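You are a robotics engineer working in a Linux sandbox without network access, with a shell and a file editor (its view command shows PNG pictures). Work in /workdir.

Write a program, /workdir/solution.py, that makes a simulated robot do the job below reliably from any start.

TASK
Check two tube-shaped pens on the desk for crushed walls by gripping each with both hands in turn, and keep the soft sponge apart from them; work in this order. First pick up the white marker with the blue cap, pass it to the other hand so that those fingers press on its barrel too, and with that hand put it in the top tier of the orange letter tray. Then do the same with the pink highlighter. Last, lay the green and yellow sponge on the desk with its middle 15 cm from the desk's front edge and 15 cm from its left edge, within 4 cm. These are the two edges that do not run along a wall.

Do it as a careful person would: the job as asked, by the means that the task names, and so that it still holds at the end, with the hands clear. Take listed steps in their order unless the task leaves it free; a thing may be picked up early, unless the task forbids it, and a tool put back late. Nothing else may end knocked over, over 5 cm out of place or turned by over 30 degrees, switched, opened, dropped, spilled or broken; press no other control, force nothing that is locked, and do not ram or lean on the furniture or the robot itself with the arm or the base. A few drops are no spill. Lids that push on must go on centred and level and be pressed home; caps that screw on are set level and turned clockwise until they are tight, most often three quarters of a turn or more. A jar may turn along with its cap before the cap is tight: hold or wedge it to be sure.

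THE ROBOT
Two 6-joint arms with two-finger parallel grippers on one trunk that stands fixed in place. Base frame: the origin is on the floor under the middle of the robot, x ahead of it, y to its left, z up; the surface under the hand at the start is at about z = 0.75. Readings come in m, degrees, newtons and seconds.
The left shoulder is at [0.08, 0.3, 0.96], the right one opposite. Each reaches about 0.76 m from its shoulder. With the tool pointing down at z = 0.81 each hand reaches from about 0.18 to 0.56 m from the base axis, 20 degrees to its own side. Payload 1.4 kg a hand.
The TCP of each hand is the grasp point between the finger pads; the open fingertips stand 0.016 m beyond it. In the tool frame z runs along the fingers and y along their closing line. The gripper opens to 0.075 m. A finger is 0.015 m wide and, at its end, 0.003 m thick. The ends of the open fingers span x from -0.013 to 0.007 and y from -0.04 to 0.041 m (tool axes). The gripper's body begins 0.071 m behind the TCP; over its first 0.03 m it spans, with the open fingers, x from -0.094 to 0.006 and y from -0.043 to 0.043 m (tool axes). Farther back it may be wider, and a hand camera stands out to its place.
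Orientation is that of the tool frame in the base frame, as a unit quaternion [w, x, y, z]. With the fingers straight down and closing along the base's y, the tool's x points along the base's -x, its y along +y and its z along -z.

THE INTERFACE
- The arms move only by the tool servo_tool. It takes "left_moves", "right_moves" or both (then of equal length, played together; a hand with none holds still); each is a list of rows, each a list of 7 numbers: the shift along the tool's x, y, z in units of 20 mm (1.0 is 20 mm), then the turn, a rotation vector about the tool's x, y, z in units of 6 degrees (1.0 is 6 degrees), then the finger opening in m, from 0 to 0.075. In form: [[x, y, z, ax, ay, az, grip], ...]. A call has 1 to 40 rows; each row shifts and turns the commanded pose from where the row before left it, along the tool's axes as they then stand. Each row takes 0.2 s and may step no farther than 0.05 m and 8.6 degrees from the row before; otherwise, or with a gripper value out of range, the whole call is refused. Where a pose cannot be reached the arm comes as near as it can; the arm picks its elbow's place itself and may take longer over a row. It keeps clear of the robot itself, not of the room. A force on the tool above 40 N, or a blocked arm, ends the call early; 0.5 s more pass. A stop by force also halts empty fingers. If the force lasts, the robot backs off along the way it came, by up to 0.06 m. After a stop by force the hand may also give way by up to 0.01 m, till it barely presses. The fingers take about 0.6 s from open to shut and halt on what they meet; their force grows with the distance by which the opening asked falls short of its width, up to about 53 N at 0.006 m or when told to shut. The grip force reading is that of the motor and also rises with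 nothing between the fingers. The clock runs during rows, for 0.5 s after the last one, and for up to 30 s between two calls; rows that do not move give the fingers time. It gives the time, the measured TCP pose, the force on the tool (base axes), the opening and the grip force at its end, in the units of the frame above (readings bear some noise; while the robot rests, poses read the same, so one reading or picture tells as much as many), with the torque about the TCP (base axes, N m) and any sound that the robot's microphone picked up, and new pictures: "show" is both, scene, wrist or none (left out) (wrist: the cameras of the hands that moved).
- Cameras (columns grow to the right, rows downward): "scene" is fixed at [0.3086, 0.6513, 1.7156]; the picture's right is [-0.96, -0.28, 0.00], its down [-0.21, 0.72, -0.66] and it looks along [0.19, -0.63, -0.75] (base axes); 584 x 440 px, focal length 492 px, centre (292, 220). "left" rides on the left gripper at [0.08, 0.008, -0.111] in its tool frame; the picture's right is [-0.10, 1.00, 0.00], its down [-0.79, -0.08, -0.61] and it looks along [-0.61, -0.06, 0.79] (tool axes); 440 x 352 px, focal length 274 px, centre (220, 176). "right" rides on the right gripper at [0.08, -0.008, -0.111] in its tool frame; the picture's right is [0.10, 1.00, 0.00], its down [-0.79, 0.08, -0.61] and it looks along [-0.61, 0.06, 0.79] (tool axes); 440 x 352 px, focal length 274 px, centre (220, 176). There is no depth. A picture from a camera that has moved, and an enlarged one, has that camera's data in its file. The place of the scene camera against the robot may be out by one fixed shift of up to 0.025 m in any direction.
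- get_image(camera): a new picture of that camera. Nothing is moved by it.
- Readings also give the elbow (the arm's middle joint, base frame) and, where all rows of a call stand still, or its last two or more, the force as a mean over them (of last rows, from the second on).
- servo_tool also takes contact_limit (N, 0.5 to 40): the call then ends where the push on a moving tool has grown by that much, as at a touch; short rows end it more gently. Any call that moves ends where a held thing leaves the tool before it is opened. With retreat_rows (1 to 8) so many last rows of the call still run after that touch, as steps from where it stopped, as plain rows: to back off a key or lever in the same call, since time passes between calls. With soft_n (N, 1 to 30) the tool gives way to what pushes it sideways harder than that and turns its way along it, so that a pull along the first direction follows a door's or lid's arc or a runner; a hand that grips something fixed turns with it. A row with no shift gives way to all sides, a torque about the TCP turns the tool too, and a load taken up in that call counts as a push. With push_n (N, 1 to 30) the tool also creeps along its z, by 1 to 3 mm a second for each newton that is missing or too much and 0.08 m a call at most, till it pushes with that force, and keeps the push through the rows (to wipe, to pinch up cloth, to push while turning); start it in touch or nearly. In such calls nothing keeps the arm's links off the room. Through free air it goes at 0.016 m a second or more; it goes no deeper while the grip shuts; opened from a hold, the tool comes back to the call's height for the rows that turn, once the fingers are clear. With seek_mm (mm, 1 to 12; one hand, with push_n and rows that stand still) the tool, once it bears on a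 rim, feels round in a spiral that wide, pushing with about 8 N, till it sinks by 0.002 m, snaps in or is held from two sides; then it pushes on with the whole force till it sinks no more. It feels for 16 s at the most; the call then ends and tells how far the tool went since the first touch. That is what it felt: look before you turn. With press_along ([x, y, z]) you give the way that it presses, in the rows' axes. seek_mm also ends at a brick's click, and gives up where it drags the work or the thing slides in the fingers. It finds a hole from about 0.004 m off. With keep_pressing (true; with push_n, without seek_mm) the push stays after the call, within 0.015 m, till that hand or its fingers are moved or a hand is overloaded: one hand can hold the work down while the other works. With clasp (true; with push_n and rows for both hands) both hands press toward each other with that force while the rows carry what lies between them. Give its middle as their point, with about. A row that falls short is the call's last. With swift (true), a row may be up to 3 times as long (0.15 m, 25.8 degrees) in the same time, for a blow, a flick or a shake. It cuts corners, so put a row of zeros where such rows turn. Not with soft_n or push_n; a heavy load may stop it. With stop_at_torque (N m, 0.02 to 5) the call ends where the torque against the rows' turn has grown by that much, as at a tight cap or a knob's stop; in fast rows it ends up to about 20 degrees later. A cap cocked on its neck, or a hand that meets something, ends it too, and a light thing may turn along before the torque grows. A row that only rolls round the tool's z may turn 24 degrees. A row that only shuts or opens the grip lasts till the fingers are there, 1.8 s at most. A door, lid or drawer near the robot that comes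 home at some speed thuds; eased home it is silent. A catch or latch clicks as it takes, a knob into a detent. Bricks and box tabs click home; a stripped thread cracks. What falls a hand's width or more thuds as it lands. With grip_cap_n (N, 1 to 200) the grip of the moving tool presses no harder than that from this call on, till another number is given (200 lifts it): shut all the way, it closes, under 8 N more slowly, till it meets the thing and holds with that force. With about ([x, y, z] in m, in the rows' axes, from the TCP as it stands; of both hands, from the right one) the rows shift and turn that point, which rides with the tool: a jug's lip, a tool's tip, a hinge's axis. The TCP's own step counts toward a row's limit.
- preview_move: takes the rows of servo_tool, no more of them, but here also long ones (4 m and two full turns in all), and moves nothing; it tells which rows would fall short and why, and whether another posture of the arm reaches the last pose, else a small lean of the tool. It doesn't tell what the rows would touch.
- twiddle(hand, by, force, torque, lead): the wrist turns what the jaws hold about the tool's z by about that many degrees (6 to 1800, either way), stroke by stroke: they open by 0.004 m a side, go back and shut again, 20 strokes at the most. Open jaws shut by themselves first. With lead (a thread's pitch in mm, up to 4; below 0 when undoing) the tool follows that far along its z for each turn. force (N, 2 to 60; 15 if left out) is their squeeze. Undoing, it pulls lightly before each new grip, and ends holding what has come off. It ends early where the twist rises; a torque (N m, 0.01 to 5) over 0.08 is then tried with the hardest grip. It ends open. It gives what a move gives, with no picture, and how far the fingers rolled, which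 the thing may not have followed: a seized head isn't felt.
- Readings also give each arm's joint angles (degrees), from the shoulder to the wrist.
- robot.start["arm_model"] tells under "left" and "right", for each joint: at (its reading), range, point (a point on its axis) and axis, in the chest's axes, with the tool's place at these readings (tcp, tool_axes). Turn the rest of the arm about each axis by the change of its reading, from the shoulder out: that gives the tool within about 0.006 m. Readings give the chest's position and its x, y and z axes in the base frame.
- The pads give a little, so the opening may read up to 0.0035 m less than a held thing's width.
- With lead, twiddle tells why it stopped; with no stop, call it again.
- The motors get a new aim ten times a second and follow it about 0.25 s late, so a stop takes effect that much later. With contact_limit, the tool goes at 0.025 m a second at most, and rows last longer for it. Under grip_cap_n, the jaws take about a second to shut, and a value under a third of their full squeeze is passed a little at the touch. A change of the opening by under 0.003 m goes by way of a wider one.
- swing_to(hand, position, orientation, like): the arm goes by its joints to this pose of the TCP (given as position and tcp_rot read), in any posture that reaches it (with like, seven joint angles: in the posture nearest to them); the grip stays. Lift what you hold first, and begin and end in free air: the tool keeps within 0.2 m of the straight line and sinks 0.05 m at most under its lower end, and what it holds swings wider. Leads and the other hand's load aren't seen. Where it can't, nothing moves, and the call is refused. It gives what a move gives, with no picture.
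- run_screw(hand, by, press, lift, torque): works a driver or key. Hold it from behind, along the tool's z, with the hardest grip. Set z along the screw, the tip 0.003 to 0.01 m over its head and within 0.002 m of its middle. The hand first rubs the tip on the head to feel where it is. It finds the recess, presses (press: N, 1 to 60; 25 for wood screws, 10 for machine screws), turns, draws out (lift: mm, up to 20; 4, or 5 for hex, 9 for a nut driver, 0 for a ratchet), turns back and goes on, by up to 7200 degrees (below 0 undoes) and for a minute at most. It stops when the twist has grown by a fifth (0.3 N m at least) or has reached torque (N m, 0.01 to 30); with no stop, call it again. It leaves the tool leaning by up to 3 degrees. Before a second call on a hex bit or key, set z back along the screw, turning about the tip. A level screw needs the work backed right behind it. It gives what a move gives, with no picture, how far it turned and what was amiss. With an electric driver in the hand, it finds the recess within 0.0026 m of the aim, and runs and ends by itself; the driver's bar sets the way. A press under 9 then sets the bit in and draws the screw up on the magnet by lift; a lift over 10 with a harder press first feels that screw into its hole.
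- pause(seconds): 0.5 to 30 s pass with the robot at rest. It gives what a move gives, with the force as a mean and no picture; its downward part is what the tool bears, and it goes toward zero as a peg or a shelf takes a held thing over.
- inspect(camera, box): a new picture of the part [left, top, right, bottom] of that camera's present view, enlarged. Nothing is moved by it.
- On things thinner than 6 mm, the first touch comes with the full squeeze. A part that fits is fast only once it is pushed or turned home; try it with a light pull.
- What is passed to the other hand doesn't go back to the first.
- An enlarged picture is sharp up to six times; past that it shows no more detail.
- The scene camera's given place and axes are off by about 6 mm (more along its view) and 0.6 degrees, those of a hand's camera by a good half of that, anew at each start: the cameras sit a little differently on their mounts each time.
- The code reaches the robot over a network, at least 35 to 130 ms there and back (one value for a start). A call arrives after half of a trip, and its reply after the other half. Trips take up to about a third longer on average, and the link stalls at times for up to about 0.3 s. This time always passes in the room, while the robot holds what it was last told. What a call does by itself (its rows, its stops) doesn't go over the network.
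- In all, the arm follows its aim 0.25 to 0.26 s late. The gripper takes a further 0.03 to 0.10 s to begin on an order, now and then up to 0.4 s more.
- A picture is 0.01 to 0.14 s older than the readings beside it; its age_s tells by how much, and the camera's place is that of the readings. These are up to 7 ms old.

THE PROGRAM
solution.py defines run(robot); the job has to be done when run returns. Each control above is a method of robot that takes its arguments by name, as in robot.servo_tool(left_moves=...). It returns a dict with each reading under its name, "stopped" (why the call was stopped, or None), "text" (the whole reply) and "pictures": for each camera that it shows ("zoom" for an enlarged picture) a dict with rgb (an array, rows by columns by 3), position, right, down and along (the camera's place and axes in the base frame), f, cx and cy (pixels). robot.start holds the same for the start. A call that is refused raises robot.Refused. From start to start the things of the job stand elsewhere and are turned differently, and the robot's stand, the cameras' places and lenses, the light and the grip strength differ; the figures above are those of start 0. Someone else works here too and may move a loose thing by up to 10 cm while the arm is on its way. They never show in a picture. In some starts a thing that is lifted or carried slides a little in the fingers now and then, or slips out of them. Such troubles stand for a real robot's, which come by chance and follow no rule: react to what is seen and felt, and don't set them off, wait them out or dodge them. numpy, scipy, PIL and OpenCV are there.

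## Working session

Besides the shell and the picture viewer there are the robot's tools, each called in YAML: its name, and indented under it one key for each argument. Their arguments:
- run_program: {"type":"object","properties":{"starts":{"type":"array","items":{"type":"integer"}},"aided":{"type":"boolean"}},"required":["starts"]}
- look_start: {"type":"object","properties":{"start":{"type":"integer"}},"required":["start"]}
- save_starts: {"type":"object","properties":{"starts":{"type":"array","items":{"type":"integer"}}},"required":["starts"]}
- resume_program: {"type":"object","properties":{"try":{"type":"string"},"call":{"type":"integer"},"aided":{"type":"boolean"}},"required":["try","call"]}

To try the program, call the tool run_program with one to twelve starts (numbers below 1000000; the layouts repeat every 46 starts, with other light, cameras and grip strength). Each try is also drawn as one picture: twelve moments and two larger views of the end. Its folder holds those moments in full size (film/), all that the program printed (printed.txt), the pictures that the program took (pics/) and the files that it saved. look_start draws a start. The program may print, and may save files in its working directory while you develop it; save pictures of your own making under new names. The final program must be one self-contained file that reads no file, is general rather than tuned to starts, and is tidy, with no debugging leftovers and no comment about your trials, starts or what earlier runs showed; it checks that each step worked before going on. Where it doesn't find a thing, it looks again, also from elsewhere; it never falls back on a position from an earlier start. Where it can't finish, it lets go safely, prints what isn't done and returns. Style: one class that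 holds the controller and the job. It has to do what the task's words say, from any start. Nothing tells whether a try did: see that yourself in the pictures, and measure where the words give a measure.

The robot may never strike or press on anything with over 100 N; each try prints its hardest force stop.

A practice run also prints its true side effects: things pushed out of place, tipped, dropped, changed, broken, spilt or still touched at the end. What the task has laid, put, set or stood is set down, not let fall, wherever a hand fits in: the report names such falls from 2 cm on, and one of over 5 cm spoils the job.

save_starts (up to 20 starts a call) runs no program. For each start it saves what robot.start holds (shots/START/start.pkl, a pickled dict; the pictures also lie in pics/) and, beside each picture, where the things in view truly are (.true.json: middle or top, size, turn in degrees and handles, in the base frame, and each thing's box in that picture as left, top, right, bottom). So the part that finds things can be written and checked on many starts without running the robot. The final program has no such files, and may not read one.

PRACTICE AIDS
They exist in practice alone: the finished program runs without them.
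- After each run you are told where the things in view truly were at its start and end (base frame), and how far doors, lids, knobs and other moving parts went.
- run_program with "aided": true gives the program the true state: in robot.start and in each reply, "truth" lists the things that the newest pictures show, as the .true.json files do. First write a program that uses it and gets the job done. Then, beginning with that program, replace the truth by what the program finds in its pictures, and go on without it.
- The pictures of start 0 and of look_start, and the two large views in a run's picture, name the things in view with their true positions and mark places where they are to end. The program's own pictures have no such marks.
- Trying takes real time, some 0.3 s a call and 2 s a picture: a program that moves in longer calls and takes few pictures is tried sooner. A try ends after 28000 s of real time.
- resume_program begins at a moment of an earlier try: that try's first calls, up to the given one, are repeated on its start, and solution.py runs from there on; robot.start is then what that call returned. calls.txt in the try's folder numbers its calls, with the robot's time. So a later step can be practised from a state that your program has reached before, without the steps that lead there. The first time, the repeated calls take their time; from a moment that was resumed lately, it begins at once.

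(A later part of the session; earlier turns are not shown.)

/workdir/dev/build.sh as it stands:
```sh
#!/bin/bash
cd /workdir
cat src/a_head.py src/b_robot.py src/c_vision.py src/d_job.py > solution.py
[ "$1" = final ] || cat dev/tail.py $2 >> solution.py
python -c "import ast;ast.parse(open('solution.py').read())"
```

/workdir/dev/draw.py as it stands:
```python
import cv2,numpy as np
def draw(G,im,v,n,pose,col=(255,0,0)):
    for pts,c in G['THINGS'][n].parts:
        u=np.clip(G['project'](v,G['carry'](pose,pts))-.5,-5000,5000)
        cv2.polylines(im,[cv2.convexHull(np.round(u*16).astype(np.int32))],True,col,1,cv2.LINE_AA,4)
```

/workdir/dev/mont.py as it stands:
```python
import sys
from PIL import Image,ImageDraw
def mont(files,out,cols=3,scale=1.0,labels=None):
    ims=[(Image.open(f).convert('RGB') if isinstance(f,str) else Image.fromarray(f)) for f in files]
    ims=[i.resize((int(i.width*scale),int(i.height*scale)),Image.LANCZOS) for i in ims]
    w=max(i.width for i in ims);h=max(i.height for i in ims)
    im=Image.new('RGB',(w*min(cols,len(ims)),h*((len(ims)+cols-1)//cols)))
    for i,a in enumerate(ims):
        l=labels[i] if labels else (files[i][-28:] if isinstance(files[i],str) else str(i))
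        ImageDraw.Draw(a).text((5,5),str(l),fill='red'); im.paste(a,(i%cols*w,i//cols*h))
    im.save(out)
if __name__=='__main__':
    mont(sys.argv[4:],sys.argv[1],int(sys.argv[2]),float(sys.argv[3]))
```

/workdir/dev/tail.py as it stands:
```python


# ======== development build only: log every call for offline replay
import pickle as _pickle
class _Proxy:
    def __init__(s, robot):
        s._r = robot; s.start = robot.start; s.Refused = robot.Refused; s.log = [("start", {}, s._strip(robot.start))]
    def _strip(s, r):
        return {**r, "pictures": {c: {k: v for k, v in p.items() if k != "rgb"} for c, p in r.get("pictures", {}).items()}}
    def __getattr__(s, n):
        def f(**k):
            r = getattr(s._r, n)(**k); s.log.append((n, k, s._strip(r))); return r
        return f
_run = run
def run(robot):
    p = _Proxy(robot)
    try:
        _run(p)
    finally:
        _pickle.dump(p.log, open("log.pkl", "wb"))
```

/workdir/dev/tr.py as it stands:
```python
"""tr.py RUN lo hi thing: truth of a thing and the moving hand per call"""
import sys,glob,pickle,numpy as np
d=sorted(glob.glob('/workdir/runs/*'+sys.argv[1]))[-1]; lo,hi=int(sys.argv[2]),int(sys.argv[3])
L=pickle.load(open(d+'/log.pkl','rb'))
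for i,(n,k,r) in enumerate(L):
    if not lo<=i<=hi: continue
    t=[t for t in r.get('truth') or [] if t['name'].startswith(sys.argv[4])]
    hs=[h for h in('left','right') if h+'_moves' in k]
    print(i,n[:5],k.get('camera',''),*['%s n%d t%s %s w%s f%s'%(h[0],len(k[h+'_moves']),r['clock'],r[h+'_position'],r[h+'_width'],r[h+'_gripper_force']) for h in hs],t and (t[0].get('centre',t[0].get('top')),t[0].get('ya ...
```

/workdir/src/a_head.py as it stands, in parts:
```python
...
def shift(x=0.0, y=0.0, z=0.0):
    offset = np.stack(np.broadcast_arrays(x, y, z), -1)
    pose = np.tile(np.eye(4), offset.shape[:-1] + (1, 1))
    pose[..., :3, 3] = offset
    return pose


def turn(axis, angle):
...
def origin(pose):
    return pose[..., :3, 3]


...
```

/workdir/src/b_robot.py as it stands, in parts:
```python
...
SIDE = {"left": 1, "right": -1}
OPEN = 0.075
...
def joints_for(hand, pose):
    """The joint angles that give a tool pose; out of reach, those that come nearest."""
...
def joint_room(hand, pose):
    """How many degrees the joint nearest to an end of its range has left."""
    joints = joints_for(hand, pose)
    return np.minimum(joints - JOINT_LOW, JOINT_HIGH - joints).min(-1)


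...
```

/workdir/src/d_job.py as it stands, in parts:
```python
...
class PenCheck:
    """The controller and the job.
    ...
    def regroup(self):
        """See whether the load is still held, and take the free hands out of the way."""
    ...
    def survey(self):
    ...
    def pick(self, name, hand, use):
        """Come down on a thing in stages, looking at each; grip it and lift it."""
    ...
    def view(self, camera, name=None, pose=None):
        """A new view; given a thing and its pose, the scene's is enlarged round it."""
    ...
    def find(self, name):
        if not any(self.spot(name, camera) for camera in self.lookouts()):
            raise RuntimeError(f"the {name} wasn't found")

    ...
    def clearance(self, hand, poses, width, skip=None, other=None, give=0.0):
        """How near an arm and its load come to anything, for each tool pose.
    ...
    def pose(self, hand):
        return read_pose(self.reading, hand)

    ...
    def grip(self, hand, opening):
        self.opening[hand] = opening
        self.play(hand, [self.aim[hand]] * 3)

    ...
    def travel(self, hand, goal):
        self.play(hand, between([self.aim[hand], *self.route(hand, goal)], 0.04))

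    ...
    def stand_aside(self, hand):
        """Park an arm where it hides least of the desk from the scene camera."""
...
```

View /workdir/v/c.png

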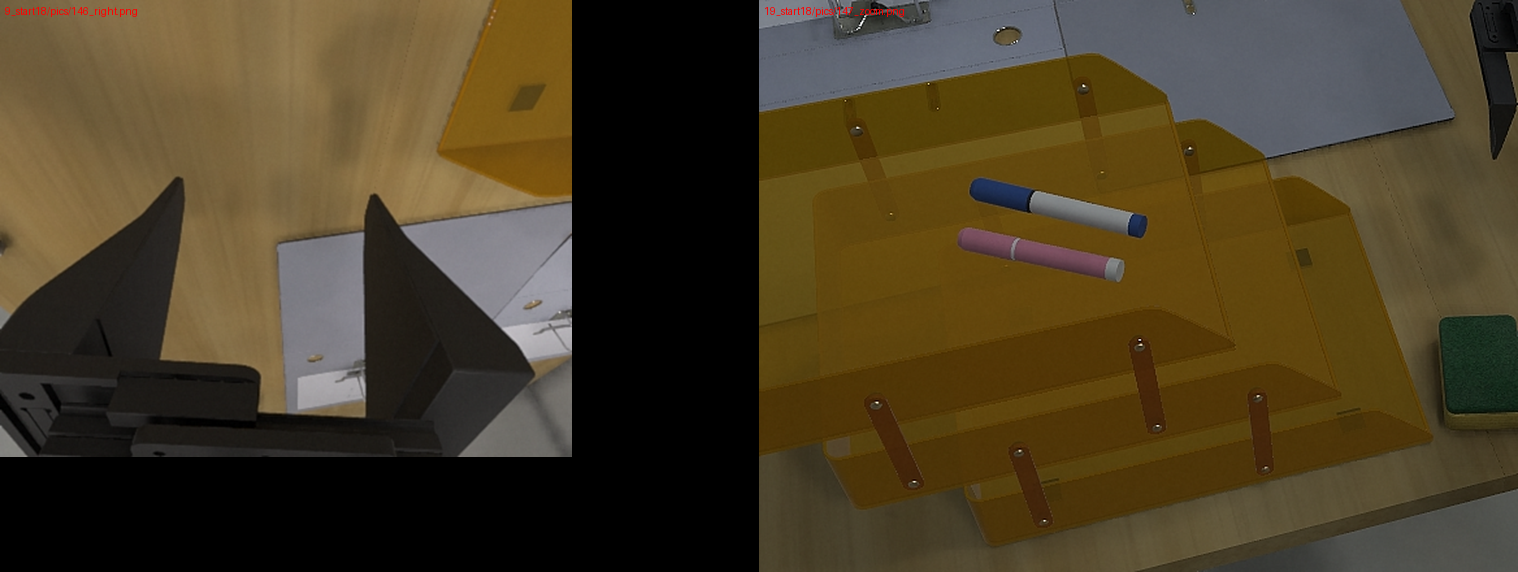

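```bash
cd /workdir && python dev/replay.py 017_start21 64 100 -m | cut -c1-130; ls v/fits | tr '\n' ' '
```

```text
 64   fit right high s0.92 v0.95 d [ 0  1  0  0 -5  0] err [ 0  5 -4] 0
 65   track zoom high s0.96 v0.14 d [-13  -9   0   0   0  -1] err [-12  -5  -1] 0
 66 rise.settle r n7 [ 391 -256  814] lag [ 0 -2 58] F[ 0  0 -3] w14.8/52  
 67   fit right high s0.92 v0.94 d [0 0 0 0 0 0] err [ 1  5 -2] 0
 67 hand_over highlighter
 68 hand_over.travel r n38 [ 413 -209  846] lag [16 45 26] F[-3 -1  2] w14.8/52  cpu 1.7
 69   fit right high s0.87 v0.92 d [ 0  0 -1  0 -1  0] err [-5  1  8] -1
 70 hand_over.travel l n40 [ 386 -110  888] lag [ 243 -638 -193] F[-6  4  1] w75.1/0  
 71   track left high s0.10 v0.48 d [ 19 -22 -10   0   9 -21] err [  6 -14 -16] -4
 72 hand_over.settle l n7 [ 355 -138  837] lag [-30 -26 -51] F[1 0 3] w50.0/0  
 73 hand_over.settle l n3 [ 355 -139  839] lag [ 3 -2  7] F[ 0  1 -2] w50.0/0  
 74   track left high s0.61 v0.51 d [  5 -19 -11   0   7   3] err [ -2  -2 -14] 5
 75 hand_over.settle l n7 [ 387 -167  828] lag [ 31 -23 -22] F[-8  9  5] w50.0/0  
 76 hand_over.settle l n3 [ 386 -169  829] lag [-5  5 -5] F[-6  8  3] w50.0/0  
 77   track left high s0.00 v0.52 d [-2 -7  2  0 -2  4] err [-30  17   8] 2
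 78 hand_over.settle l n3 [ 386 -169  829] lag [ -5  10 -12] F[-3  5  0] w50.0/0  
 79 hand_over.settle l n3 [ 386 -169  829] lag [ -6  10 -22] F[-3  5  1] w50.0/0  
 80 take.grip l n3 [ 388 -166  824] lag [ -5  16 -31] F[-2  5 -2] w0.0/38  
 80 PRINT Trouble in passing the highlighter into the top tier: the left hand missed the highlighter
 81 regroup.grip l n3 [ 384 -170  829] lag [ -8  12 -27] F[-3  5  0] w20.2/0  
 82 stand_aside.travel l n40 [ 321  528 1046] lag [-71 709 191] F[3 2 1] w20.0/0  
 83 stand_aside.travel l n11 [ 146  528 1077] lag [-173    0   27] F[ 0  1 -1] w20.0/0  
 83 hand_over highlighter
 84 hand_over.travel r n10 [ 412 -208  840] lag [-4 -1 -4] F[-3  0 -2] w14.8/53  cpu 1.8
 85   fit right high s0.90 v0.94 d [1 0 0 0 5 0] err [-1  1  5] 0
 86 hand_over.travel l n39 [ 379 -116  893] lag [ 236 -643 -188] F[-4  4  0] w75.1/0  
 87   track left high s0.84 v0.82 d [  0 -11 -15   0   5  -8] err [  0   4 -13] -2
 88 hand_over.settle l n7 [ 354 -139  832] lag [-23 -19 -59] F[0 1 3] w50.0/0  
 89 hand_over.settle l n2 [ 354 -140  833] lag [ 3 -1  6] F[ 0  1 -2] w50.0/0  
 90   track left high s0.34 v0.53 d [ 0 -5  6  0 -3  6] err [ -7  -2 -13] 0
 91 hand_over.settle l n7 [ 388 -174  822] lag [ 36 -32 -19] F[-4  5  2] w50.0/0  
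 92   track left high s0.58 v0.45 d [0 3 4 0 0 9] err [ -1   3 -10] 4
 93 take.grip l n3 [ 389 -170  819] lag [0 2 1] F[-2  2  2] w14.6/53  
 94 hand_over.grip r n3 [ 412 -208  841] lag [-4 -1 -5] F[ 0  0 -3] w39.8/0  
 95 hand_over.line r n6 [ 390 -241  883] lag [-27 -35  37] F[ 0  1 -2] w39.8/0  
 96 stand_aside.travel r n28 [ 144 -529 1078] lag [-247 -288  190] F[ 1  1 -2] w39.8/0  
 96 put_in_tray highlighter
 97   fit scene tray s0.92 v0.98 d [-13  17   0   0   0   0] err [-2 15  0] 1
 97 set_down tray
 98 set_down.travel l n25 [ 678  189 1040] lag [288 362 222] F[-6  2 -1] w14.6/53  cpu 1.8
 99   track zoom high s0.72 v0.85 d [-27  41   0   0   0   4] err [-31  28 -26] 2
100   fit scene tray s0.92 v0.97 d [ 0 -2  0  0  0  0] err [-1 14  0] 2
100 PRINT Trouble in passing the highlighter into the top tier: no way to set the highlighter down
100 put_in_tray highlighter
064.png 065.png 067.png 069.png 071.png 074.png 077.png 085.png 087.png 090.png 092.png 097.png 099.png 100.png 
```

```bash
cd /workdir && python dev/mont.py v/c.png 3 1.3 v/fits/0{71,74,77,87,90,92}.png
```

```text
(no output)
```

View /workdir/v/c.png

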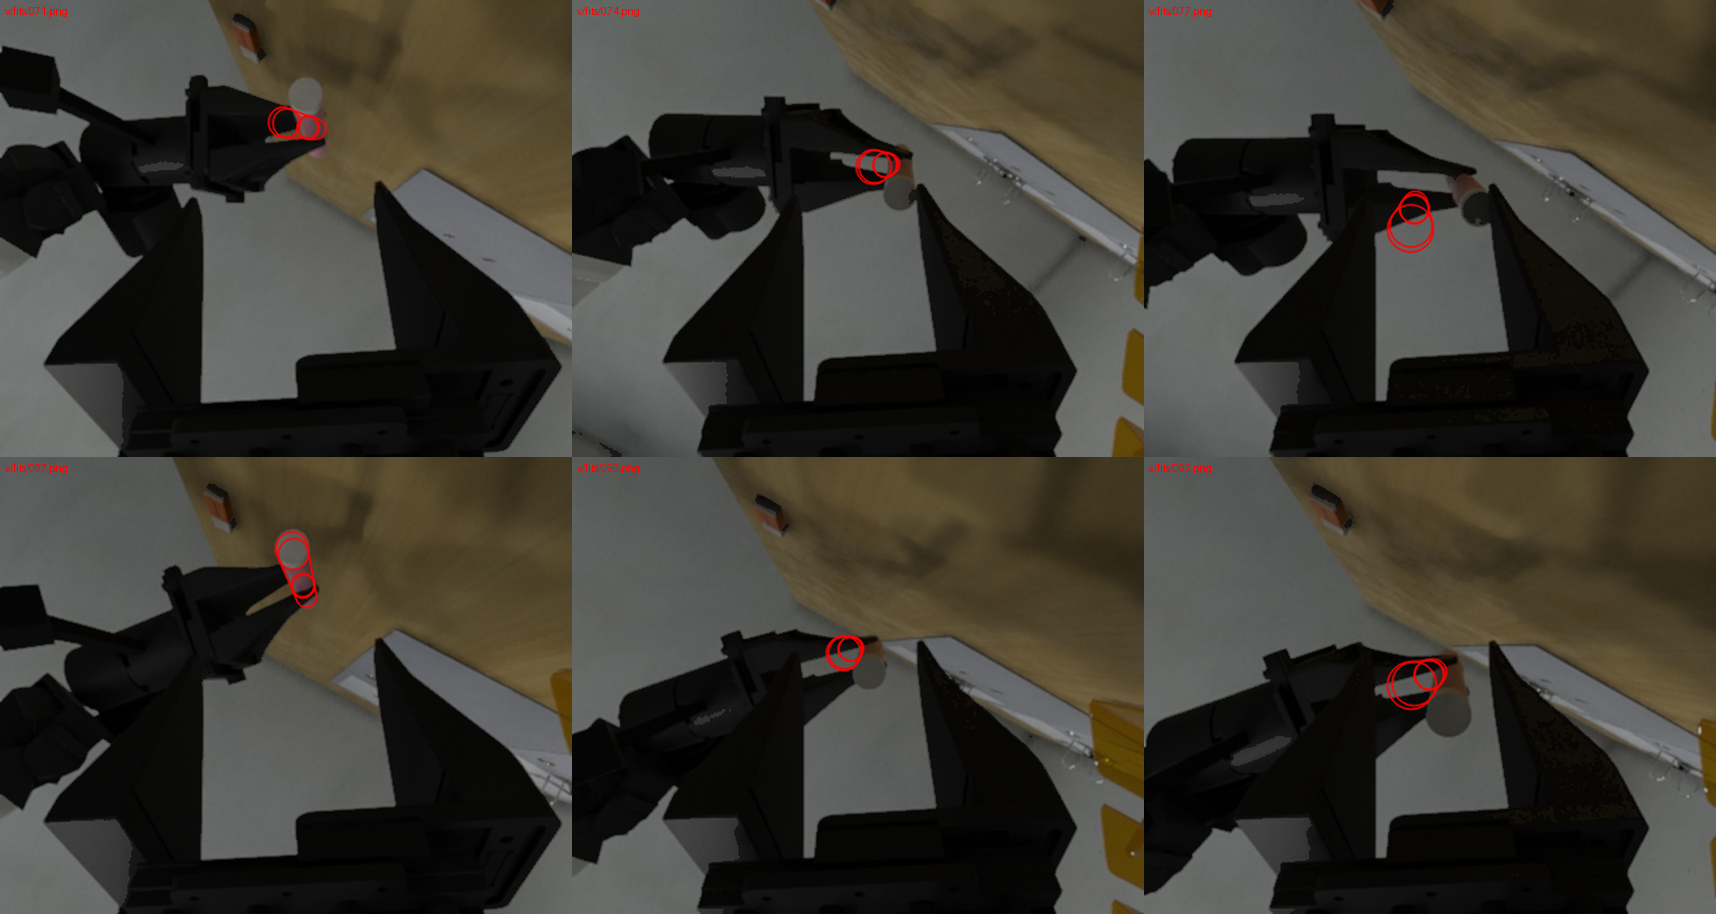

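```bash
cd /workdir && python dev/replay.py 017_start8 72 92 -m | cut -c1-130; python dev/tr.py 017_start8 80 90 high; mkdir -p v/k; rm -f v/k/*; cp v/fits/0{7,8}*.png v/k/; ls v/k; python dev/replay.py 017_start22 0 60 | cut -c1-130; ls v/fits | tr '\n' ' '
```

```text
 72   fit right high s0.95 v0.99 d [ 1  6  8  0  3 -2] err [ 3 11  8] -2
 72   search right high s0.82 v0.98 at [ 356 -175  758] -119 err [ 6 18  0] -2
 73 pick.settle r n5 [ 346 -192  804] lag [ 11  12 -36] F[ 0 -1  2] w39.7/0  
 74   fit right high s0.00 v0.04 d [-173 -183   20    0   -5   72] err [-157  299   28] 47
 74   search right high s0.79 v0.68 at [ 446 -217  758] -100 err [11 24  0] -6
 75 rise.settle r n2 [ 345 -192  817] lag [ 1  0 15] F[ 0  0 -2] w39.7/0  
 76 pick.travel r n17 [ 440 -247  842] lag [ 92 -56  21] F[-7  1  0] w74.5/0  
 77   fit right high s0.96 v0.80 d [24 -5  4  0  1  4] err [2 1 5] -2
 77   search right high s0.88 v0.79 at [ 437 -236  758] -96 err [3 5 0] -2
 78 pick.settle r n5 [ 434 -250  801] lag [ -7  -5 -40] F[ 3 -1  1] w39.7/0  
 79   fit right high s0.94 v0.96 d [ 5 -2  1  0  0  0] err [ 0 -4  6] -2
 80 pick.settle r n9 [ 433 -256  771] lag [  0  -5 -26] F[-1  1  3] w39.4/0  
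 81   fit right high s0.88 v0.93 d [ 1 -1 -2  0  1  0] err [-1 -4  4] -2
 82 take.grip r n3 [ 434 -256  770] lag [3 0 6] F[-3  1  2] w14.5/55  
 83   fit right high s0.87 v0.92 d [1 0 2 0 1 0] err [-2 -5  4] -2
 84   track zoom high s0.95 v0.45 d [-20  -3   0   0   0   3] err [-2 15  0] 0
 85 rise.settle r n7 [ 433 -256  820] lag [ 3  0 56] F[ 3  0 -3] w14.5/56  
 86   fit right high s0.87 v0.91 d [-2  0 -1  0  1  0] err [-1 -2  5] -2
 86 hand_over highlighter
 87 hand_over.travel r n12 [ 357 -213  845] lag [-79  43  19] F[ 0 -1 -1] w14.5/56  
 88   fit right high s0.86 v0.93 d [0 0 0 0 0 0] err [-1  3  5] -2
 89 hand_over.travel l n40 [394 126 943] lag [ 251 -401 -137] F[-1  1  1] w75.1/0  
 90 hand_over.travel l n21 [356 -94 863] lag [ -36 -217  -76] F[-2  3  3] w75.1/0  
 91   track left high s0.87 v0.83 d [10  5  5  0 -3  2] err [-1 -9  8] 0
 92 hand_over.settle l n7 [ 405 -133  833] lag [ 49 -36 -28] F[-3  2  4] w49.9/0  
80 servo  r n9 t171.3 [0.4329, -0.2561, 0.7706] w0.0394 f0.0 ([0.435, -0.241, 0.758], -94.0) 
81 get_i right ([0.435, -0.241, 0.758], -94.0) 
82 servo  r n3 t172.9 [0.4335, -0.2561, 0.7703] w0.0145 f55.4 ([0.436, -0.241, 0.758], -94.0) 
83 get_i right ([0.436, -0.241, 0.758], -94.0) 
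84 inspe scene ([0.436, -0.241, 0.758], -94.0) 
85 servo  r n7 t175.6 [0.4329, -0.2561, 0.8202] w0.0145 f56.0 ([0.435, -0.241, 0.806], -94.0) 
86 get_i right ([0.435, -0.241, 0.806], -94.0) 
87 servo  r n12 t179.3 [0.3574, -0.2128, 0.8453] w0.0145 f56.1 ([0.362, -0.204, 0.831], -117.0) 
88 get_i right ([0.362, -0.203, 0.831], -117.0) 
89 servo  l n40 t188.4 [0.394, 0.1263, 0.9432] w0.0751 f0.0 ([0.362, -0.203, 0.831], -117.0) 
90 servo  l n21 t193.2 [0.3559, -0.0937, 0.863] w0.0751 f0.1 ([0.362, -0.203, 0.831], -117.0) 
072.png
074.png
077.png
079.png
081.png
083.png
084.png
086.png
088.png
  5   search scene tray s0.97 v0.99 at [735 130 933] 43 err [24 16  0] 0
  6   search scene mark s0.79 v0.89 at [ 539 -249  759] -67 err [20 16  0] -1
  6   search scene high s0.86 v0.96 at [ 264 -257  758] 57 err [15 17  0] 0
  6   search scene spon s0.92 v0.92 at [398 -67 766] 134 err [19 19  0]
  7   search scene mark s0.78 v0.90 at [ 539 -249  759] -67 err [20 17  0] -1
  8   search zoom mark s0.83 v0.96 at [ 538 -249  759] -66 err [20 17  0] 0
  8 pick marker right give
 11   fit right mark s0.04 v0.35 d [ 23 -12 -29   0  -7 -21] err [ 18  -9 -29] -21
 11   search right mark s0.86 v0.86 at [ 516 -261  759] -67 err [-3  5  0] -1
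 13   fit right mark s0.87 v0.95 d [ 7  2 -6  0 -3 -1] err [ 2 -1 -6] -1
 15   fit right mark s0.86 v0.92 d [ 1  1 -1  0 -3  0] err [ 4 -2 -7] -1
 17   fit right mark s0.84 v0.85 d [ 3  0 -2  0 -4  0] err [ 3  0 -4] -1
 18   track zoom mark s0.91 v0.40 d [-9 21  0  0  0 -1] err [19 16  0] -1
 20   fit right mark s0.86 v0.87 d [ 0  0 -1  0 -1  0] err [ 3  0 -4] -1
 20 hand_over marker
 22   fit right mark s0.83 v0.82 d [-1  1  1  0  2  0] err [ 6  2 -5] -3
 25   track left mark s0.00 v0.00 d [128 -81  -5   0   2 -25] err [  58 -125  -67] -20
 28   track left mark s0.00 v0.05 d [ 58  19 -37   0   5  -1] err [ 76  -9 -20] 0
 31   track left mark s0.00 v0.00 d [66 31  5  0 -5 12] err [ 62 -24  18] 2
 34 PRINT Trouble in passing the marker into the top tier: the left hand missed the marker
 37 hand_over marker
 39   fit right mark s0.83 v0.82 d [0 0 0 0 0 0] err [ 6  5 -5] -2
 42   track left mark s0.00 v0.00 d [124 -75  -1   0   1 -25] err [  56 -120  -59] -20
 45   track left mark s0.00 v0.01 d [84 26 13  0 -4 11] err [ 73 -49  22] 1
 48   track left mark s0.00 v0.00 d [76 25 17  0 -6 10] err [ 58 -37  25] 1
 51 PRINT Trouble in passing the marker into the top tier: the left hand missed the marker
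 54 lay_within_reach right give
 54 set_down desk
 57   fit right mark s0.84 v0.84 d [ 1  0 -1  0 -2  0] err [-3 -1 -9] 0
005.png 006.png 007.png 008.png 011.png 013.png 015.png 017.png 018.png 020.png 022.png 025.png 028.png 031.png 039.png 042.png 045.png 048.png 057.png 
```

```bash
cd /workdir && rm -f v/k/*; cp v/fits/0{25,28,31}.png v/k/; python dev/replay.py 017_start8 91 125 -m | cut -c1-130; python dev/tr.py 017_start8 96 103 high; python dev/mont.py v/c.png 3 1.3 v/k/*.png $(ls v/fits/*.png | head -3)
```

```text
 91   track left high s0.87 v0.83 d [10  5  5  0 -3  2] err [-1 -9  8] 0
 92 hand_over.settle l n7 [ 405 -133  833] lag [ 49 -36 -28] F[-3  2  4] w49.9/0  
 93 hand_over.settle l n2 [ 402 -133  831] lag [-1  1  1] F[-2 -1  2] w49.9/0  
 94   track left high s0.33 v0.55 d [ 1  3  8  0  1 -5] err [  3 -12  15] -4
 95 hand_over.settle l n6 [ 380 -178  837] lag [-18 -46  12] F[0 1 3] w49.9/0  
 96   track left high s0.45 v0.76 d [ 0 -8 -1  0 -1 -6] err [-8 -5  9] -5
 97 take.grip l n3 [ 380 -178  834] lag [1 1 5] F[-2  2  3] w14.8/55  
 98 hand_over.grip r n3 [ 357 -213  846] lag [ 1  0 -3] F[ 2  0 -1] w39.4/0  
 99 hand_over.line r n6 [ 352 -245  894] lag [ -4 -32  46] F[ 1  1 -3] w39.4/0  
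100 stand_aside.travel r n29 [ 145 -529 1082] lag [-209 -285  183] F[ 1 -1  2] w39.4/0  
100 put_in_tray highlighter
101   fit scene tray s0.96 v0.98 d [-2 -1  0  0  0  0] err [1 0 0] 0
101 set_down tray
102 set_down.travel l n40 [601  38 982] lag [222 218 152] F[-6  5 -3] w14.8/55  cpu 2.7
103 set_down.travel l n14 [ 649  159 1042] lag [ 46 118  48] F[-11   4  -4] w14.8/56  
104   track zoom high s0.94 v0.75 d [ 0  1  0  0  0 -3] err [0 2 3] -2
105   fit scene tray s0.95 v0.96 d [0 0 0 0 0 0] err [1 0 0] 0
106 set_down.settle l n11 [693 181 977] lag [ 41  23 -64] F[-13   5  -3] w14.8/56  cpu 2.0
107 touch_down.settle l n7 [694 179 959] lag [ -3  -2 -18] F[-4  1  1] w14.8/56  
108 touch_down.line l n3 [696 179 952] lag [ 1 -1  1] F[0 0 2] w14.8/55  
109 touch_down.line l n3 [700 178 952] lag [ 6 -2 10] F[ 4 -2  3] w14.8/55  
110 touch_down.line l n3 [702 178 952] lag [ 8 -2 19] F[ 2 -1  4] w14.8/56  
111 set_down.grip l n3 [705 176 955] lag [10 -4 32] F[ 2 -1  3] w33.6/0  
112 rise.settle l n6 [705 176 970] lag [11 -4 47] F[-8  3 -3] w33.6/0  
113 set_down.settle l n9 [ 656  157 1040] lag [-49 -20  55] F[ 8 -4  1] w33.6/0  
114 stand_aside.travel l n40 [ 288  519 1074] lag [-364  362   24] F[3 2 2] w33.6/0  
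115 stand_aside.travel l n12 [ 144  529 1085] lag [-141   11   13] F[3 0 2] w33.6/0  
116   search scene high s0.87 v0.91 at [743 187 942] 34 err [-1  2 -1] 0
117   search zoom high s0.93 v0.97 at [743 187 942] 35 err [ 0  2 -1] 1
117 measure_desk
119 hover.travel r n29 [ 270 -374  844] lag [ 127  153 -237] F[-1  0  1] w39.4/0  
121 hover.travel r n21 [271 -77 843] lag [  2 295   2] F[-3 -2  0] w39.4/0  
123 stand_aside.travel r n39 [ 146 -530 1083] lag [-125 -454  242] F[ 1 -1  2] w39.4/0  
123 lay_sponge
124   search scene spon s0.98 v0.98 at [451  25 766] 135 err [-2 -2  0]
125   search zoom spon s0.93 v1.00 at [451  25 766] 134 err [-2 -3  0]
125 pick sponge right move
96 get_i left ([0.362, -0.203, 0.831], -117.0) 
97 servo  l n3 t201.5 [0.3804, -0.1785, 0.8343] w0.0148 f55.9 ([0.362, -0.203, 0.831], -117.0) 
98 servo  r n3 t202.9 [0.357, -0.2128, 0.8456] w0.0394 f0.1 ([0.362, -0.203, 0.831], -117.0) 
99 servo  r n6 t204.9 [0.3518, -0.2446, 0.8944] w0.0394 f0.0 ([0.362, -0.203, 0.831], -117.0) 
100 servo  r n29 t211.5 [0.1451, -0.5292, 1.0824] w0.0394 f0.2 ([0.362, -0.203, 0.831], -117.0) 
101 get_i scene ([0.362, -0.203, 0.831], -117.0) 
102 servo  l n40 t223.0 [0.6006, 0.0382, 0.9816] w0.0148 f55.7 ([0.637, 0.04, 0.977], 3.0) 
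103 servo  l n14 t226.3 [0.6489, 0.1587, 1.0416] w0.0148 f56.3 ([0.679, 0.18, 1.041], 35.0) 
```

View /workdir/v/c.png

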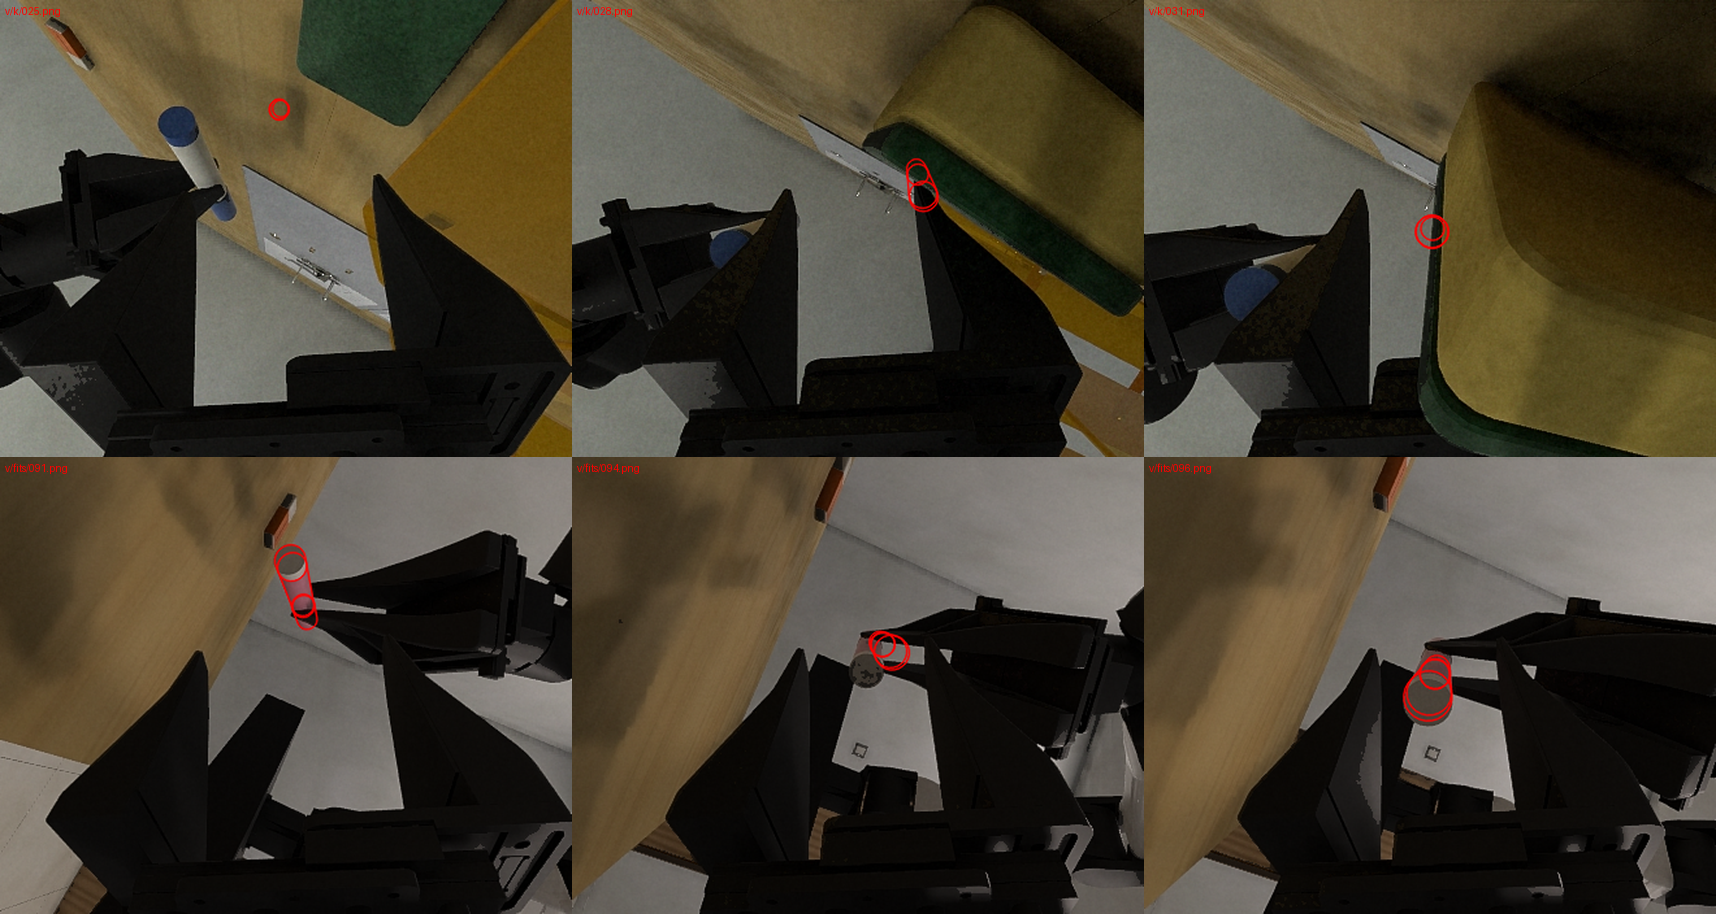

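```bash
cd /workdir && cat > dev/x2.py <<'E'

def _run(robot):
    s=PenCheck(robot); s.regroup(); s.survey(); s.find('sponge'); rng=np.random.default_rng(0)
    for hand in SIDE:
        n=20000
        cams=shift(*origin(s.where['sponge']))@turn('z',rng.uniform(0,360,n))@turn('x',rng.uniform(120,180,n))@turn('z',rng.uniform(0,360,n))@shift(z=-rng.uniform(.22,.36,n))@turn('x',-18)
        tools=cams@inv(s.mount[hand]); tools=tools[joint_room(hand,tools)>10][:1500]
        tools=tools[s.clearance(hand,tools,OPEN)>.07]; q=joints_for(hand,tools); pick=[0]
        for _ in range(13): pick.append(cdist(q,q[pick]).min(1).argmax())
        print(hand,len(tools))
        while pick:
            i=min(pick,key=lambda i:norm(q[i]-joints_for(hand,s.pose(hand)))); pick.remove(i)
            try: s.travel(hand,tools[i])
            except RuntimeError as e: print(e); continue
            s.grip(hand,OPEN); s.view(hand)
        s.stand_aside(hand)
E
dev/build.sh dev dev/x2.py
```

```text
(no output)
```

run_program:
  starts: [22,21,18,3,24,8]
  aided: true

```text
start 22: the program ran to its end; ended at 239 s after 98 calls; force stops 0; side effects: none; picture: runs/020_start22/film.png
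truly, at the start (base frame, m): marker pen middle [0.519, -0.266, 0.759], turned -66.0 degrees; third letter tray top [0.712, 0.114, 0.934], turned -46.0 degrees; highlighter middle [0.25, -0.275, 0.758], turned 58.0 degrees; sponge middle [0.38, -0.087, 0.766]; desk top top [0.823, -0.377, 0.75], turned -45.0 degrees; lower front tray link middle [0.576, -0.019, 0.825], turned to 0.0 degrees (shut 0.0, open 39.0); upper front tray link middle [0.629, 0.033, 0.914], turned to 0.0 degrees (shut 0.0, open 39.0); second tray tier middle [0.675, 0.077, 0.856], turned to 0.0 degrees (shut 0.0, open 39.0); lower rear tray link middle [0.698, 0.101, 0.825], turned to 0.0 degrees (shut 0.0, open 39.0); three-tier letter tray middle [0.605, 0.01, 0.784], turned -46.0 degrees; third tray tier middle [0.728, 0.13, 0.945], turned to 0.0 degrees (shut 0.0, open 39.0); voucher file cover middle [0.748, -0.353, 0.752], turned to -0.0 degrees (shut 101.0, open 0.0); upper rear tray link middle [0.751, 0.153, 0.914], turned to 0.0 degrees (shut 0.0, open 39.0)
truly, at the end (base frame, m): marker pen middle [0.519, -0.266, 0.759], turned -66.0 degrees; third letter tray top [0.712, 0.114, 0.934], turned -46.0 degrees; highlighter middle [0.25, -0.275, 0.758], turned 58.0 degrees; sponge middle [0.38, -0.087, 0.766]; desk top top [0.823, -0.377, 0.75], turned -45.0 degrees
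truly, parts that move: lower front tray link turns from 0 (shut) to 39 (open) degrees: 0 at the start, 0 to 0 on the way, 0 at the end; upper front tray link turns from 0 (shut) to 39 (open) degrees: 0 at the start, 0 to 0 on the way, 0 at the end; second tray tier turns from 0 (shut) to 39 (open) degrees: 0 at the start, 0 to 0 on the way, 0 at the end; lower rear tray link turns from 0 (shut) to 39 (open) degrees: 0 at the start, 0 to 0 on the way, 0 at the end; third tray tier turns from 0 (shut) to 39 (open) degrees: 0 at the start, 0 to 0 on the way, 0 at the end; voucher file cover turns from 101 (shut) to 0 (open) degrees: -0 at the start, -0 to -0 on the way, -0 at the end; upper rear tray link turns from 0 (shut) to 39 (open) degrees: 0 at the start, 0 to 0 on the way, 0 at the end
left 500
right 819

start 21: the program ran to its end; ended at 237 s after 98 calls; force stops 0; side effects: none; picture: runs/020_start21/film.png
truly, at the start (base frame, m): marker pen middle [0.49, -0.124, 0.759], turned -137.0 degrees; third letter tray top [0.808, 0.21, 0.934], turned -46.0 degrees; highlighter middle [0.392, -0.26, 0.758], turned 6.0 degrees; sponge middle [0.405, -0.019, 0.766]; desk top top [0.929, -0.271, 0.75], turned -45.0 degrees; eraser middle [0.419, -0.387, 0.756], turned -45.0 degrees; lower front tray link middle [0.672, 0.077, 0.825], turned to 0.0 degrees (shut 0.0, open 39.0); upper front tray link middle [0.726, 0.129, 0.914], turned to 0.0 degrees (shut 0.0, open 39.0); three-tier letter tray middle [0.702, 0.106, 0.784], turned -46.0 degrees; second tray tier middle [0.771, 0.174, 0.856], turned to 0.0 degrees (shut 0.0, open 39.0); lower rear tray link middle [0.794, 0.197, 0.825], turned to 0.0 degrees (shut 0.0, open 39.0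); third tray tier middle [0.824, 0.226, 0.945], turned to 0.0 degrees (shut 0.0, open 39.0)
truly, at the end (base frame, m): marker pen middle [0.49, -0.124, 0.759], turned -137.0 degrees; third letter tray top [0.808, 0.21, 0.934], turned -46.0 degrees; highlighter middle [0.392, -0.26, 0.758], turned 6.0 degrees; sponge middle [0.405, -0.019, 0.766]; desk top top [0.929, -0.271, 0.75], turned -45.0 degrees; eraser middle [0.419, -0.387, 0.756], turned -45.0 degrees
truly, parts that move: lower front tray link turns from 0 (shut) to 39 (open) degrees: 0 at the start, 0 to 0 on the way, 0 at the end; upper front tray link turns from 0 (shut) to 39 (open) degrees: 0 at the start, 0 to 0 on the way, 0 at the end; second tray tier turns from 0 (shut) to 39 (open) degrees: 0 at the start, 0 to 0 on the way, 0 at the end; lower rear tray link turns from 0 (shut) to 39 (open) degrees: 0 at the start, 0 to 0 on the way, 0 at the end; third tray tier turns from 0 (shut) to 39 (open) degrees: 0 at the start, 0 to 0 on the way, 0 at the end
left 656
right 767

start 18: the program ran to its end; ended at 235 s after 96 calls; force stops 0; side effects: none; picture: runs/020_start18/film.png
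truly, at the start (base frame, m): marker pen middle [0.547, -0.233, 0.759], turned 139.0 degrees; third letter tray top [0.77, 0.101, 0.934], turned -46.0 degrees; highlighter middle [0.429, -0.311, 0.758], turned -140.0 degrees; sponge middle [0.438, -0.1, 0.766]; desk top top [0.894, -0.377, 0.75], turned -45.0 degrees; eraser middle [0.381, -0.496, 0.756], turned -45.0 degrees; lower front tray link middle [0.634, -0.032, 0.825], turned to 0.0 degrees (shut 0.0, open 39.0); upper front tray link middle [0.687, 0.02, 0.914], turned to 0.0 degrees (shut 0.0, open 39.0); second tray tier middle [0.733, 0.065, 0.856], turned to 0.0 degrees (shut 0.0, open 39.0); three-tier letter tray middle [0.663, -0.003, 0.784], turned -46.0 degrees; lower rear tray link middle [0.756, 0.088, 0.825], turned to 0.0 degrees (shut 0.0, open 39.0); third tray tier middle [0.786, 0.117, 0.945], turned to 0.0 degrees (shut 0.0, open 39.0); upper rear tray link middle [0.809, 0.14, 0.914], turned to 0.0 degrees (shut 0.0, open 39.0); voucher file cover middle [0.818, -0.353, 0.752], turned to -0.0 degrees (shut 101.0, open 0.0)
truly, at the end (base frame, m): marker pen middle [0.547, -0.233, 0.759], turned 139.0 degrees; third letter tray top [0.77, 0.101, 0.934], turned -46.0 degrees; highlighter middle [0.429, -0.311, 0.758], turned -140.0 degrees; sponge middle [0.438, -0.1, 0.766]; desk top top [0.894, -0.377, 0.75], turned -45.0 degrees; eraser middle [0.381, -0.496, 0.756], turned -45.0 degrees
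truly, parts that move: lower front tray link turns from 0 (shut) to 39 (open) degrees: 0 at the start, 0 to 0 on the way, 0 at the end; upper front tray link turns from 0 (shut) to 39 (open) degrees: 0 at the start, 0 to 0 on the way, 0 at the end; second tray tier turns from 0 (shut) to 39 (open) degrees: 0 at the start, 0 to 0 on the way, 0 at the end; lower rear tray link turns from 0 (shut) to 39 (open) degrees: 0 at the start, 0 to 0 on the way, 0 at the end; third tray tier turns from 0 (shut) to 39 (open) degrees: 0 at the start, 0 to 0 on the way, 0 at the end; upper rear tray link turns from 0 (shut) to 39 (open) degrees: 0 at the start, 0 to 0 on the way, 0 at the end; voucher file cover turns from 101 (shut) to 0 (open) degrees: -0 at the start, -0 to -0 on the way, -0 at the end
left 607
right 996

start 3: the program ran to its end; ended at 254 s after 97 calls; force stops 0; side effects: none; picture: runs/020_start3/film.png
truly, at the start (base frame, m): marker pen middle [0.579, -0.24, 0.759], turned 25.0 degrees; third letter tray top [0.809, 0.212, 0.934], turned -46.0 degrees; highlighter middle [0.525, -0.191, 0.758], turned -131.0 degrees; sponge middle [0.518, -0.057, 0.766]; desk top top [0.929, -0.271, 0.75], turned -45.0 degrees; eraser middle [0.421, -0.385, 0.756], turned -45.0 degrees; lower front tray link middle [0.674, 0.078, 0.825], turned to 0.0 degrees (shut 0.0, open 39.0); upper front tray link middle [0.727, 0.131, 0.914], turned to 0.0 degrees (shut 0.0, open 39.0); three-tier letter tray middle [0.703, 0.107, 0.784], turned -46.0 degrees; second tray tier middle [0.772, 0.175, 0.856], turned to 0.0 degrees (shut 0.0, open 39.0); lower rear tray link middle [0.796, 0.198, 0.825], turned to 0.0 degrees (shut 0.0, open 39.0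); third tray tier middle [0.825, 0.227, 0.945], turned to 0.0 degrees (shut 0.0, open 39.0)
truly, at the end (base frame, m): marker pen middle [0.579, -0.24, 0.759], turned 25.0 degrees; third letter tray top [0.809, 0.212, 0.934], turned -46.0 degrees; highlighter middle [0.525, -0.191, 0.758], turned -131.0 degrees; sponge middle [0.518, -0.057, 0.766]; desk top top [0.929, -0.271, 0.75], turned -45.0 degrees; eraser middle [0.421, -0.385, 0.756], turned -45.0 degrees
truly, parts that move: lower front tray link turns from 0 (shut) to 39 (open) degrees: 0 at the start, 0 to 0 on the way, 0 at the end; upper front tray link turns from 0 (shut) to 39 (open) degrees: 0 at the start, 0 to 0 on the way, 0 at the end; second tray tier turns from 0 (shut) to 39 (open) degrees: 0 at the start, 0 to 0 on the way, 0 at the end; lower rear tray link turns from 0 (shut) to 39 (open) degrees: 0 at the start, 0 to 0 on the way, 0 at the end; third tray tier turns from 0 (shut) to 39 (open) degrees: 0 at the start, 0 to 0 on the way, 0 at the end; upper rear tray link turns from 0 (shut) to 39 (open) degrees: 0 at the start, 0 to 0 on the way, 0 at the end; voucher file cover turns from 101 (shut) to 0 (open) degrees: -0 at the start, -0 to -0 on the way, -0 at the end
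left 814
right 973

start 24: the program ran to its end; ended at 214 s after 95 calls; force stops 0; side effects: none; picture: runs/020_start24/film.png
truly, at the start (base frame, m): marker pen middle [0.468, 0.199, 0.759], turned 86.0 degrees; third letter tray top [0.392, 0.667, 0.934], turned -1.0 degrees; highlighter middle [0.311, 0.077, 0.758], turned -32.0 degrees; sponge middle [0.359, 0.236, 0.766]; lower front tray link middle [0.39, 0.477, 0.825], turned to 0.0 degrees (shut 0.0, open 39.0); upper front tray link middle [0.391, 0.551, 0.914], turned to 0.0 degrees (shut 0.0, open 39.0); three-tier letter tray middle [0.39, 0.518, 0.784], turned -1.0 degrees; second tray tier middle [0.391, 0.615, 0.856], turned to 0.0 degrees (shut 0.0, open 39.0); eraser middle [0.54, -0.03, 0.756], turned 0.0 degrees; lower rear tray link middle [0.391, 0.648, 0.825], turned to 0.0 degrees (shut 0.0, open 39.0); third tray tier middle [0.392, 0.689, 0.945], turned to 0.0 degrees (shut 0.0, open 39.0); voucher file cover middle [0.778, 0.329, 0.752], turned to -0.0 degrees (shut 101.0, open 0.0); upper rear tray link middle [0.392, 0.722, 0.914], turned to 0.0 degrees (shut 0.0, open 39.0)
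truly, at the end (base frame, m): marker pen middle [0.468, 0.199, 0.759], turned 86.0 degrees; third letter tray top [0.392, 0.667, 0.934], turned -1.0 degrees; highlighter middle [0.311, 0.077, 0.758], turned -32.0 degrees; sponge middle [0.359, 0.236, 0.766]; upper front tray link middle [0.391, 0.551, 0.914], turned to 0.0 degrees (shut 0.0, open 39.0); third tray tier middle [0.392, 0.689, 0.945], turned to 0.0 degrees (shut 0.0, open 39.0); second tray tier middle [0.391, 0.615, 0.856], turned to 0.0 degrees (shut 0.0, open 39.0); lower front tray link middle [0.39, 0.477, 0.825], turned to 0.0 degrees (shut 0.0, open 39.0); upper rear tray link middle [0.392, 0.722, 0.914], turned to 0.0 degrees (shut 0.0, open 39.0); lower rear tray link middle [0.391, 0.648, 0.825], turned to 0.0 degrees (shut 0.0, open 39.0); three-tier letter tray middle [0.39, 0.518, 0.784], turned -1.0 degrees
truly, parts that move: lower front tray link turns from 0 (shut) to 39 (open) degrees: 0 at the start, 0 to 0 on the way, 0 at the end; upper front tray link turns from 0 (shut) to 39 (open) degrees: 0 at the start, 0 to 0 on the way, 0 at the end; second tray tier turns from 0 (shut) to 39 (open) degrees: 0 at the start, 0 to 0 on the way, 0 at the end; lower rear tray link turns from 0 (shut) to 39 (open) degrees: 0 at the start, 0 to 0 on the way, 0 at the end; third tray tier turns from 0 (shut) to 39 (open) degrees: 0 at the start, 0 to 0 on the way, 0 at the end; voucher file cover turns from 101 (shut) to 0 (open) degrees: -0 at the start, -0 to -0 on the way, -0 at the end; upper rear tray link turns from 0 (shut) to 39 (open) degrees: 0 at the start, 0 to 0 on the way, 0 at the end
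left 639
the left arm fell short
right 464

start 8: the program ran to its end; ended at 242 s after 97 calls; force stops 0; side effects: none; picture: runs/020_start8/film.png
truly, at the start (base frame, m): marker pen middle [0.434, -0.098, 0.759], turned -88.0 degrees; third letter tray top [0.784, 0.23, 0.934], turned -46.0 degrees; highlighter middle [0.372, -0.225, 0.758], turned 121.0 degrees; sponge middle [0.453, 0.028, 0.766]; eraser middle [0.396, -0.368, 0.756], turned -45.0 degrees; lower front tray link middle [0.648, 0.097, 0.825], turned to 0.0 degrees (shut 0.0, open 39.0); upper front tray link middle [0.701, 0.149, 0.914], turned to 0.0 degrees (shut 0.0, open 39.0); three-tier letter tray middle [0.678, 0.126, 0.784], turned -46.0 degrees; second tray tier middle [0.747, 0.193, 0.856], turned to 0.0 degrees (shut 0.0, open 39.0); lower rear tray link middle [0.77, 0.217, 0.825], turned to 0.0 degrees (shut 0.0, open 39.0); third tray tier middle [0.8, 0.246, 0.945], turned to 0.0 degrees (shut 0.0, open 39.0); upper rear tray link middle [0.823, 0.269, 0.914], turned to 0.0 degrees (shut 0.0, open 39.0); voucher file cover middle [0.818, -0.282, 0.752], turned to -0.0 degrees (shut 101.0, open 0.0)
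truly, at the end (base frame, m): marker pen middle [0.434, -0.098, 0.759], turned -88.0 degrees; third letter tray top [0.784, 0.23, 0.934], turned -46.0 degrees; highlighter middle [0.372, -0.225, 0.758], turned 121.0 degrees; sponge middle [0.453, 0.028, 0.766]; eraser middle [0.396, -0.368, 0.756], turned -45.0 degrees
truly, parts that move: lower front tray link turns from 0 (shut) to 39 (open) degrees: 0 at the start, 0 to 0 on the way, 0 at the end; upper front tray link turns from 0 (shut) to 39 (open) degrees: 0 at the start, 0 to 0 on the way, 0 at the end; second tray tier turns from 0 (shut) to 39 (open) degrees: 0 at the start, 0 to 0 on the way, 0 at the end; lower rear tray link turns from 0 (shut) to 39 (open) degrees: 0 at the start, 0 to 0 on the way, 0 at the end; third tray tier turns from 0 (shut) to 39 (open) degrees: 0 at the start, 0 to 0 on the way, 0 at the end; upper rear tray link turns from 0 (shut) to 39 (open) degrees: 0 at the start, 0 to 0 on the way, 0 at the end; voucher file cover turns from 101 (shut) to 0 (open) degrees: -0 at the start, -0 to -0 on the way, -0 at the end
left 698
right 941
```

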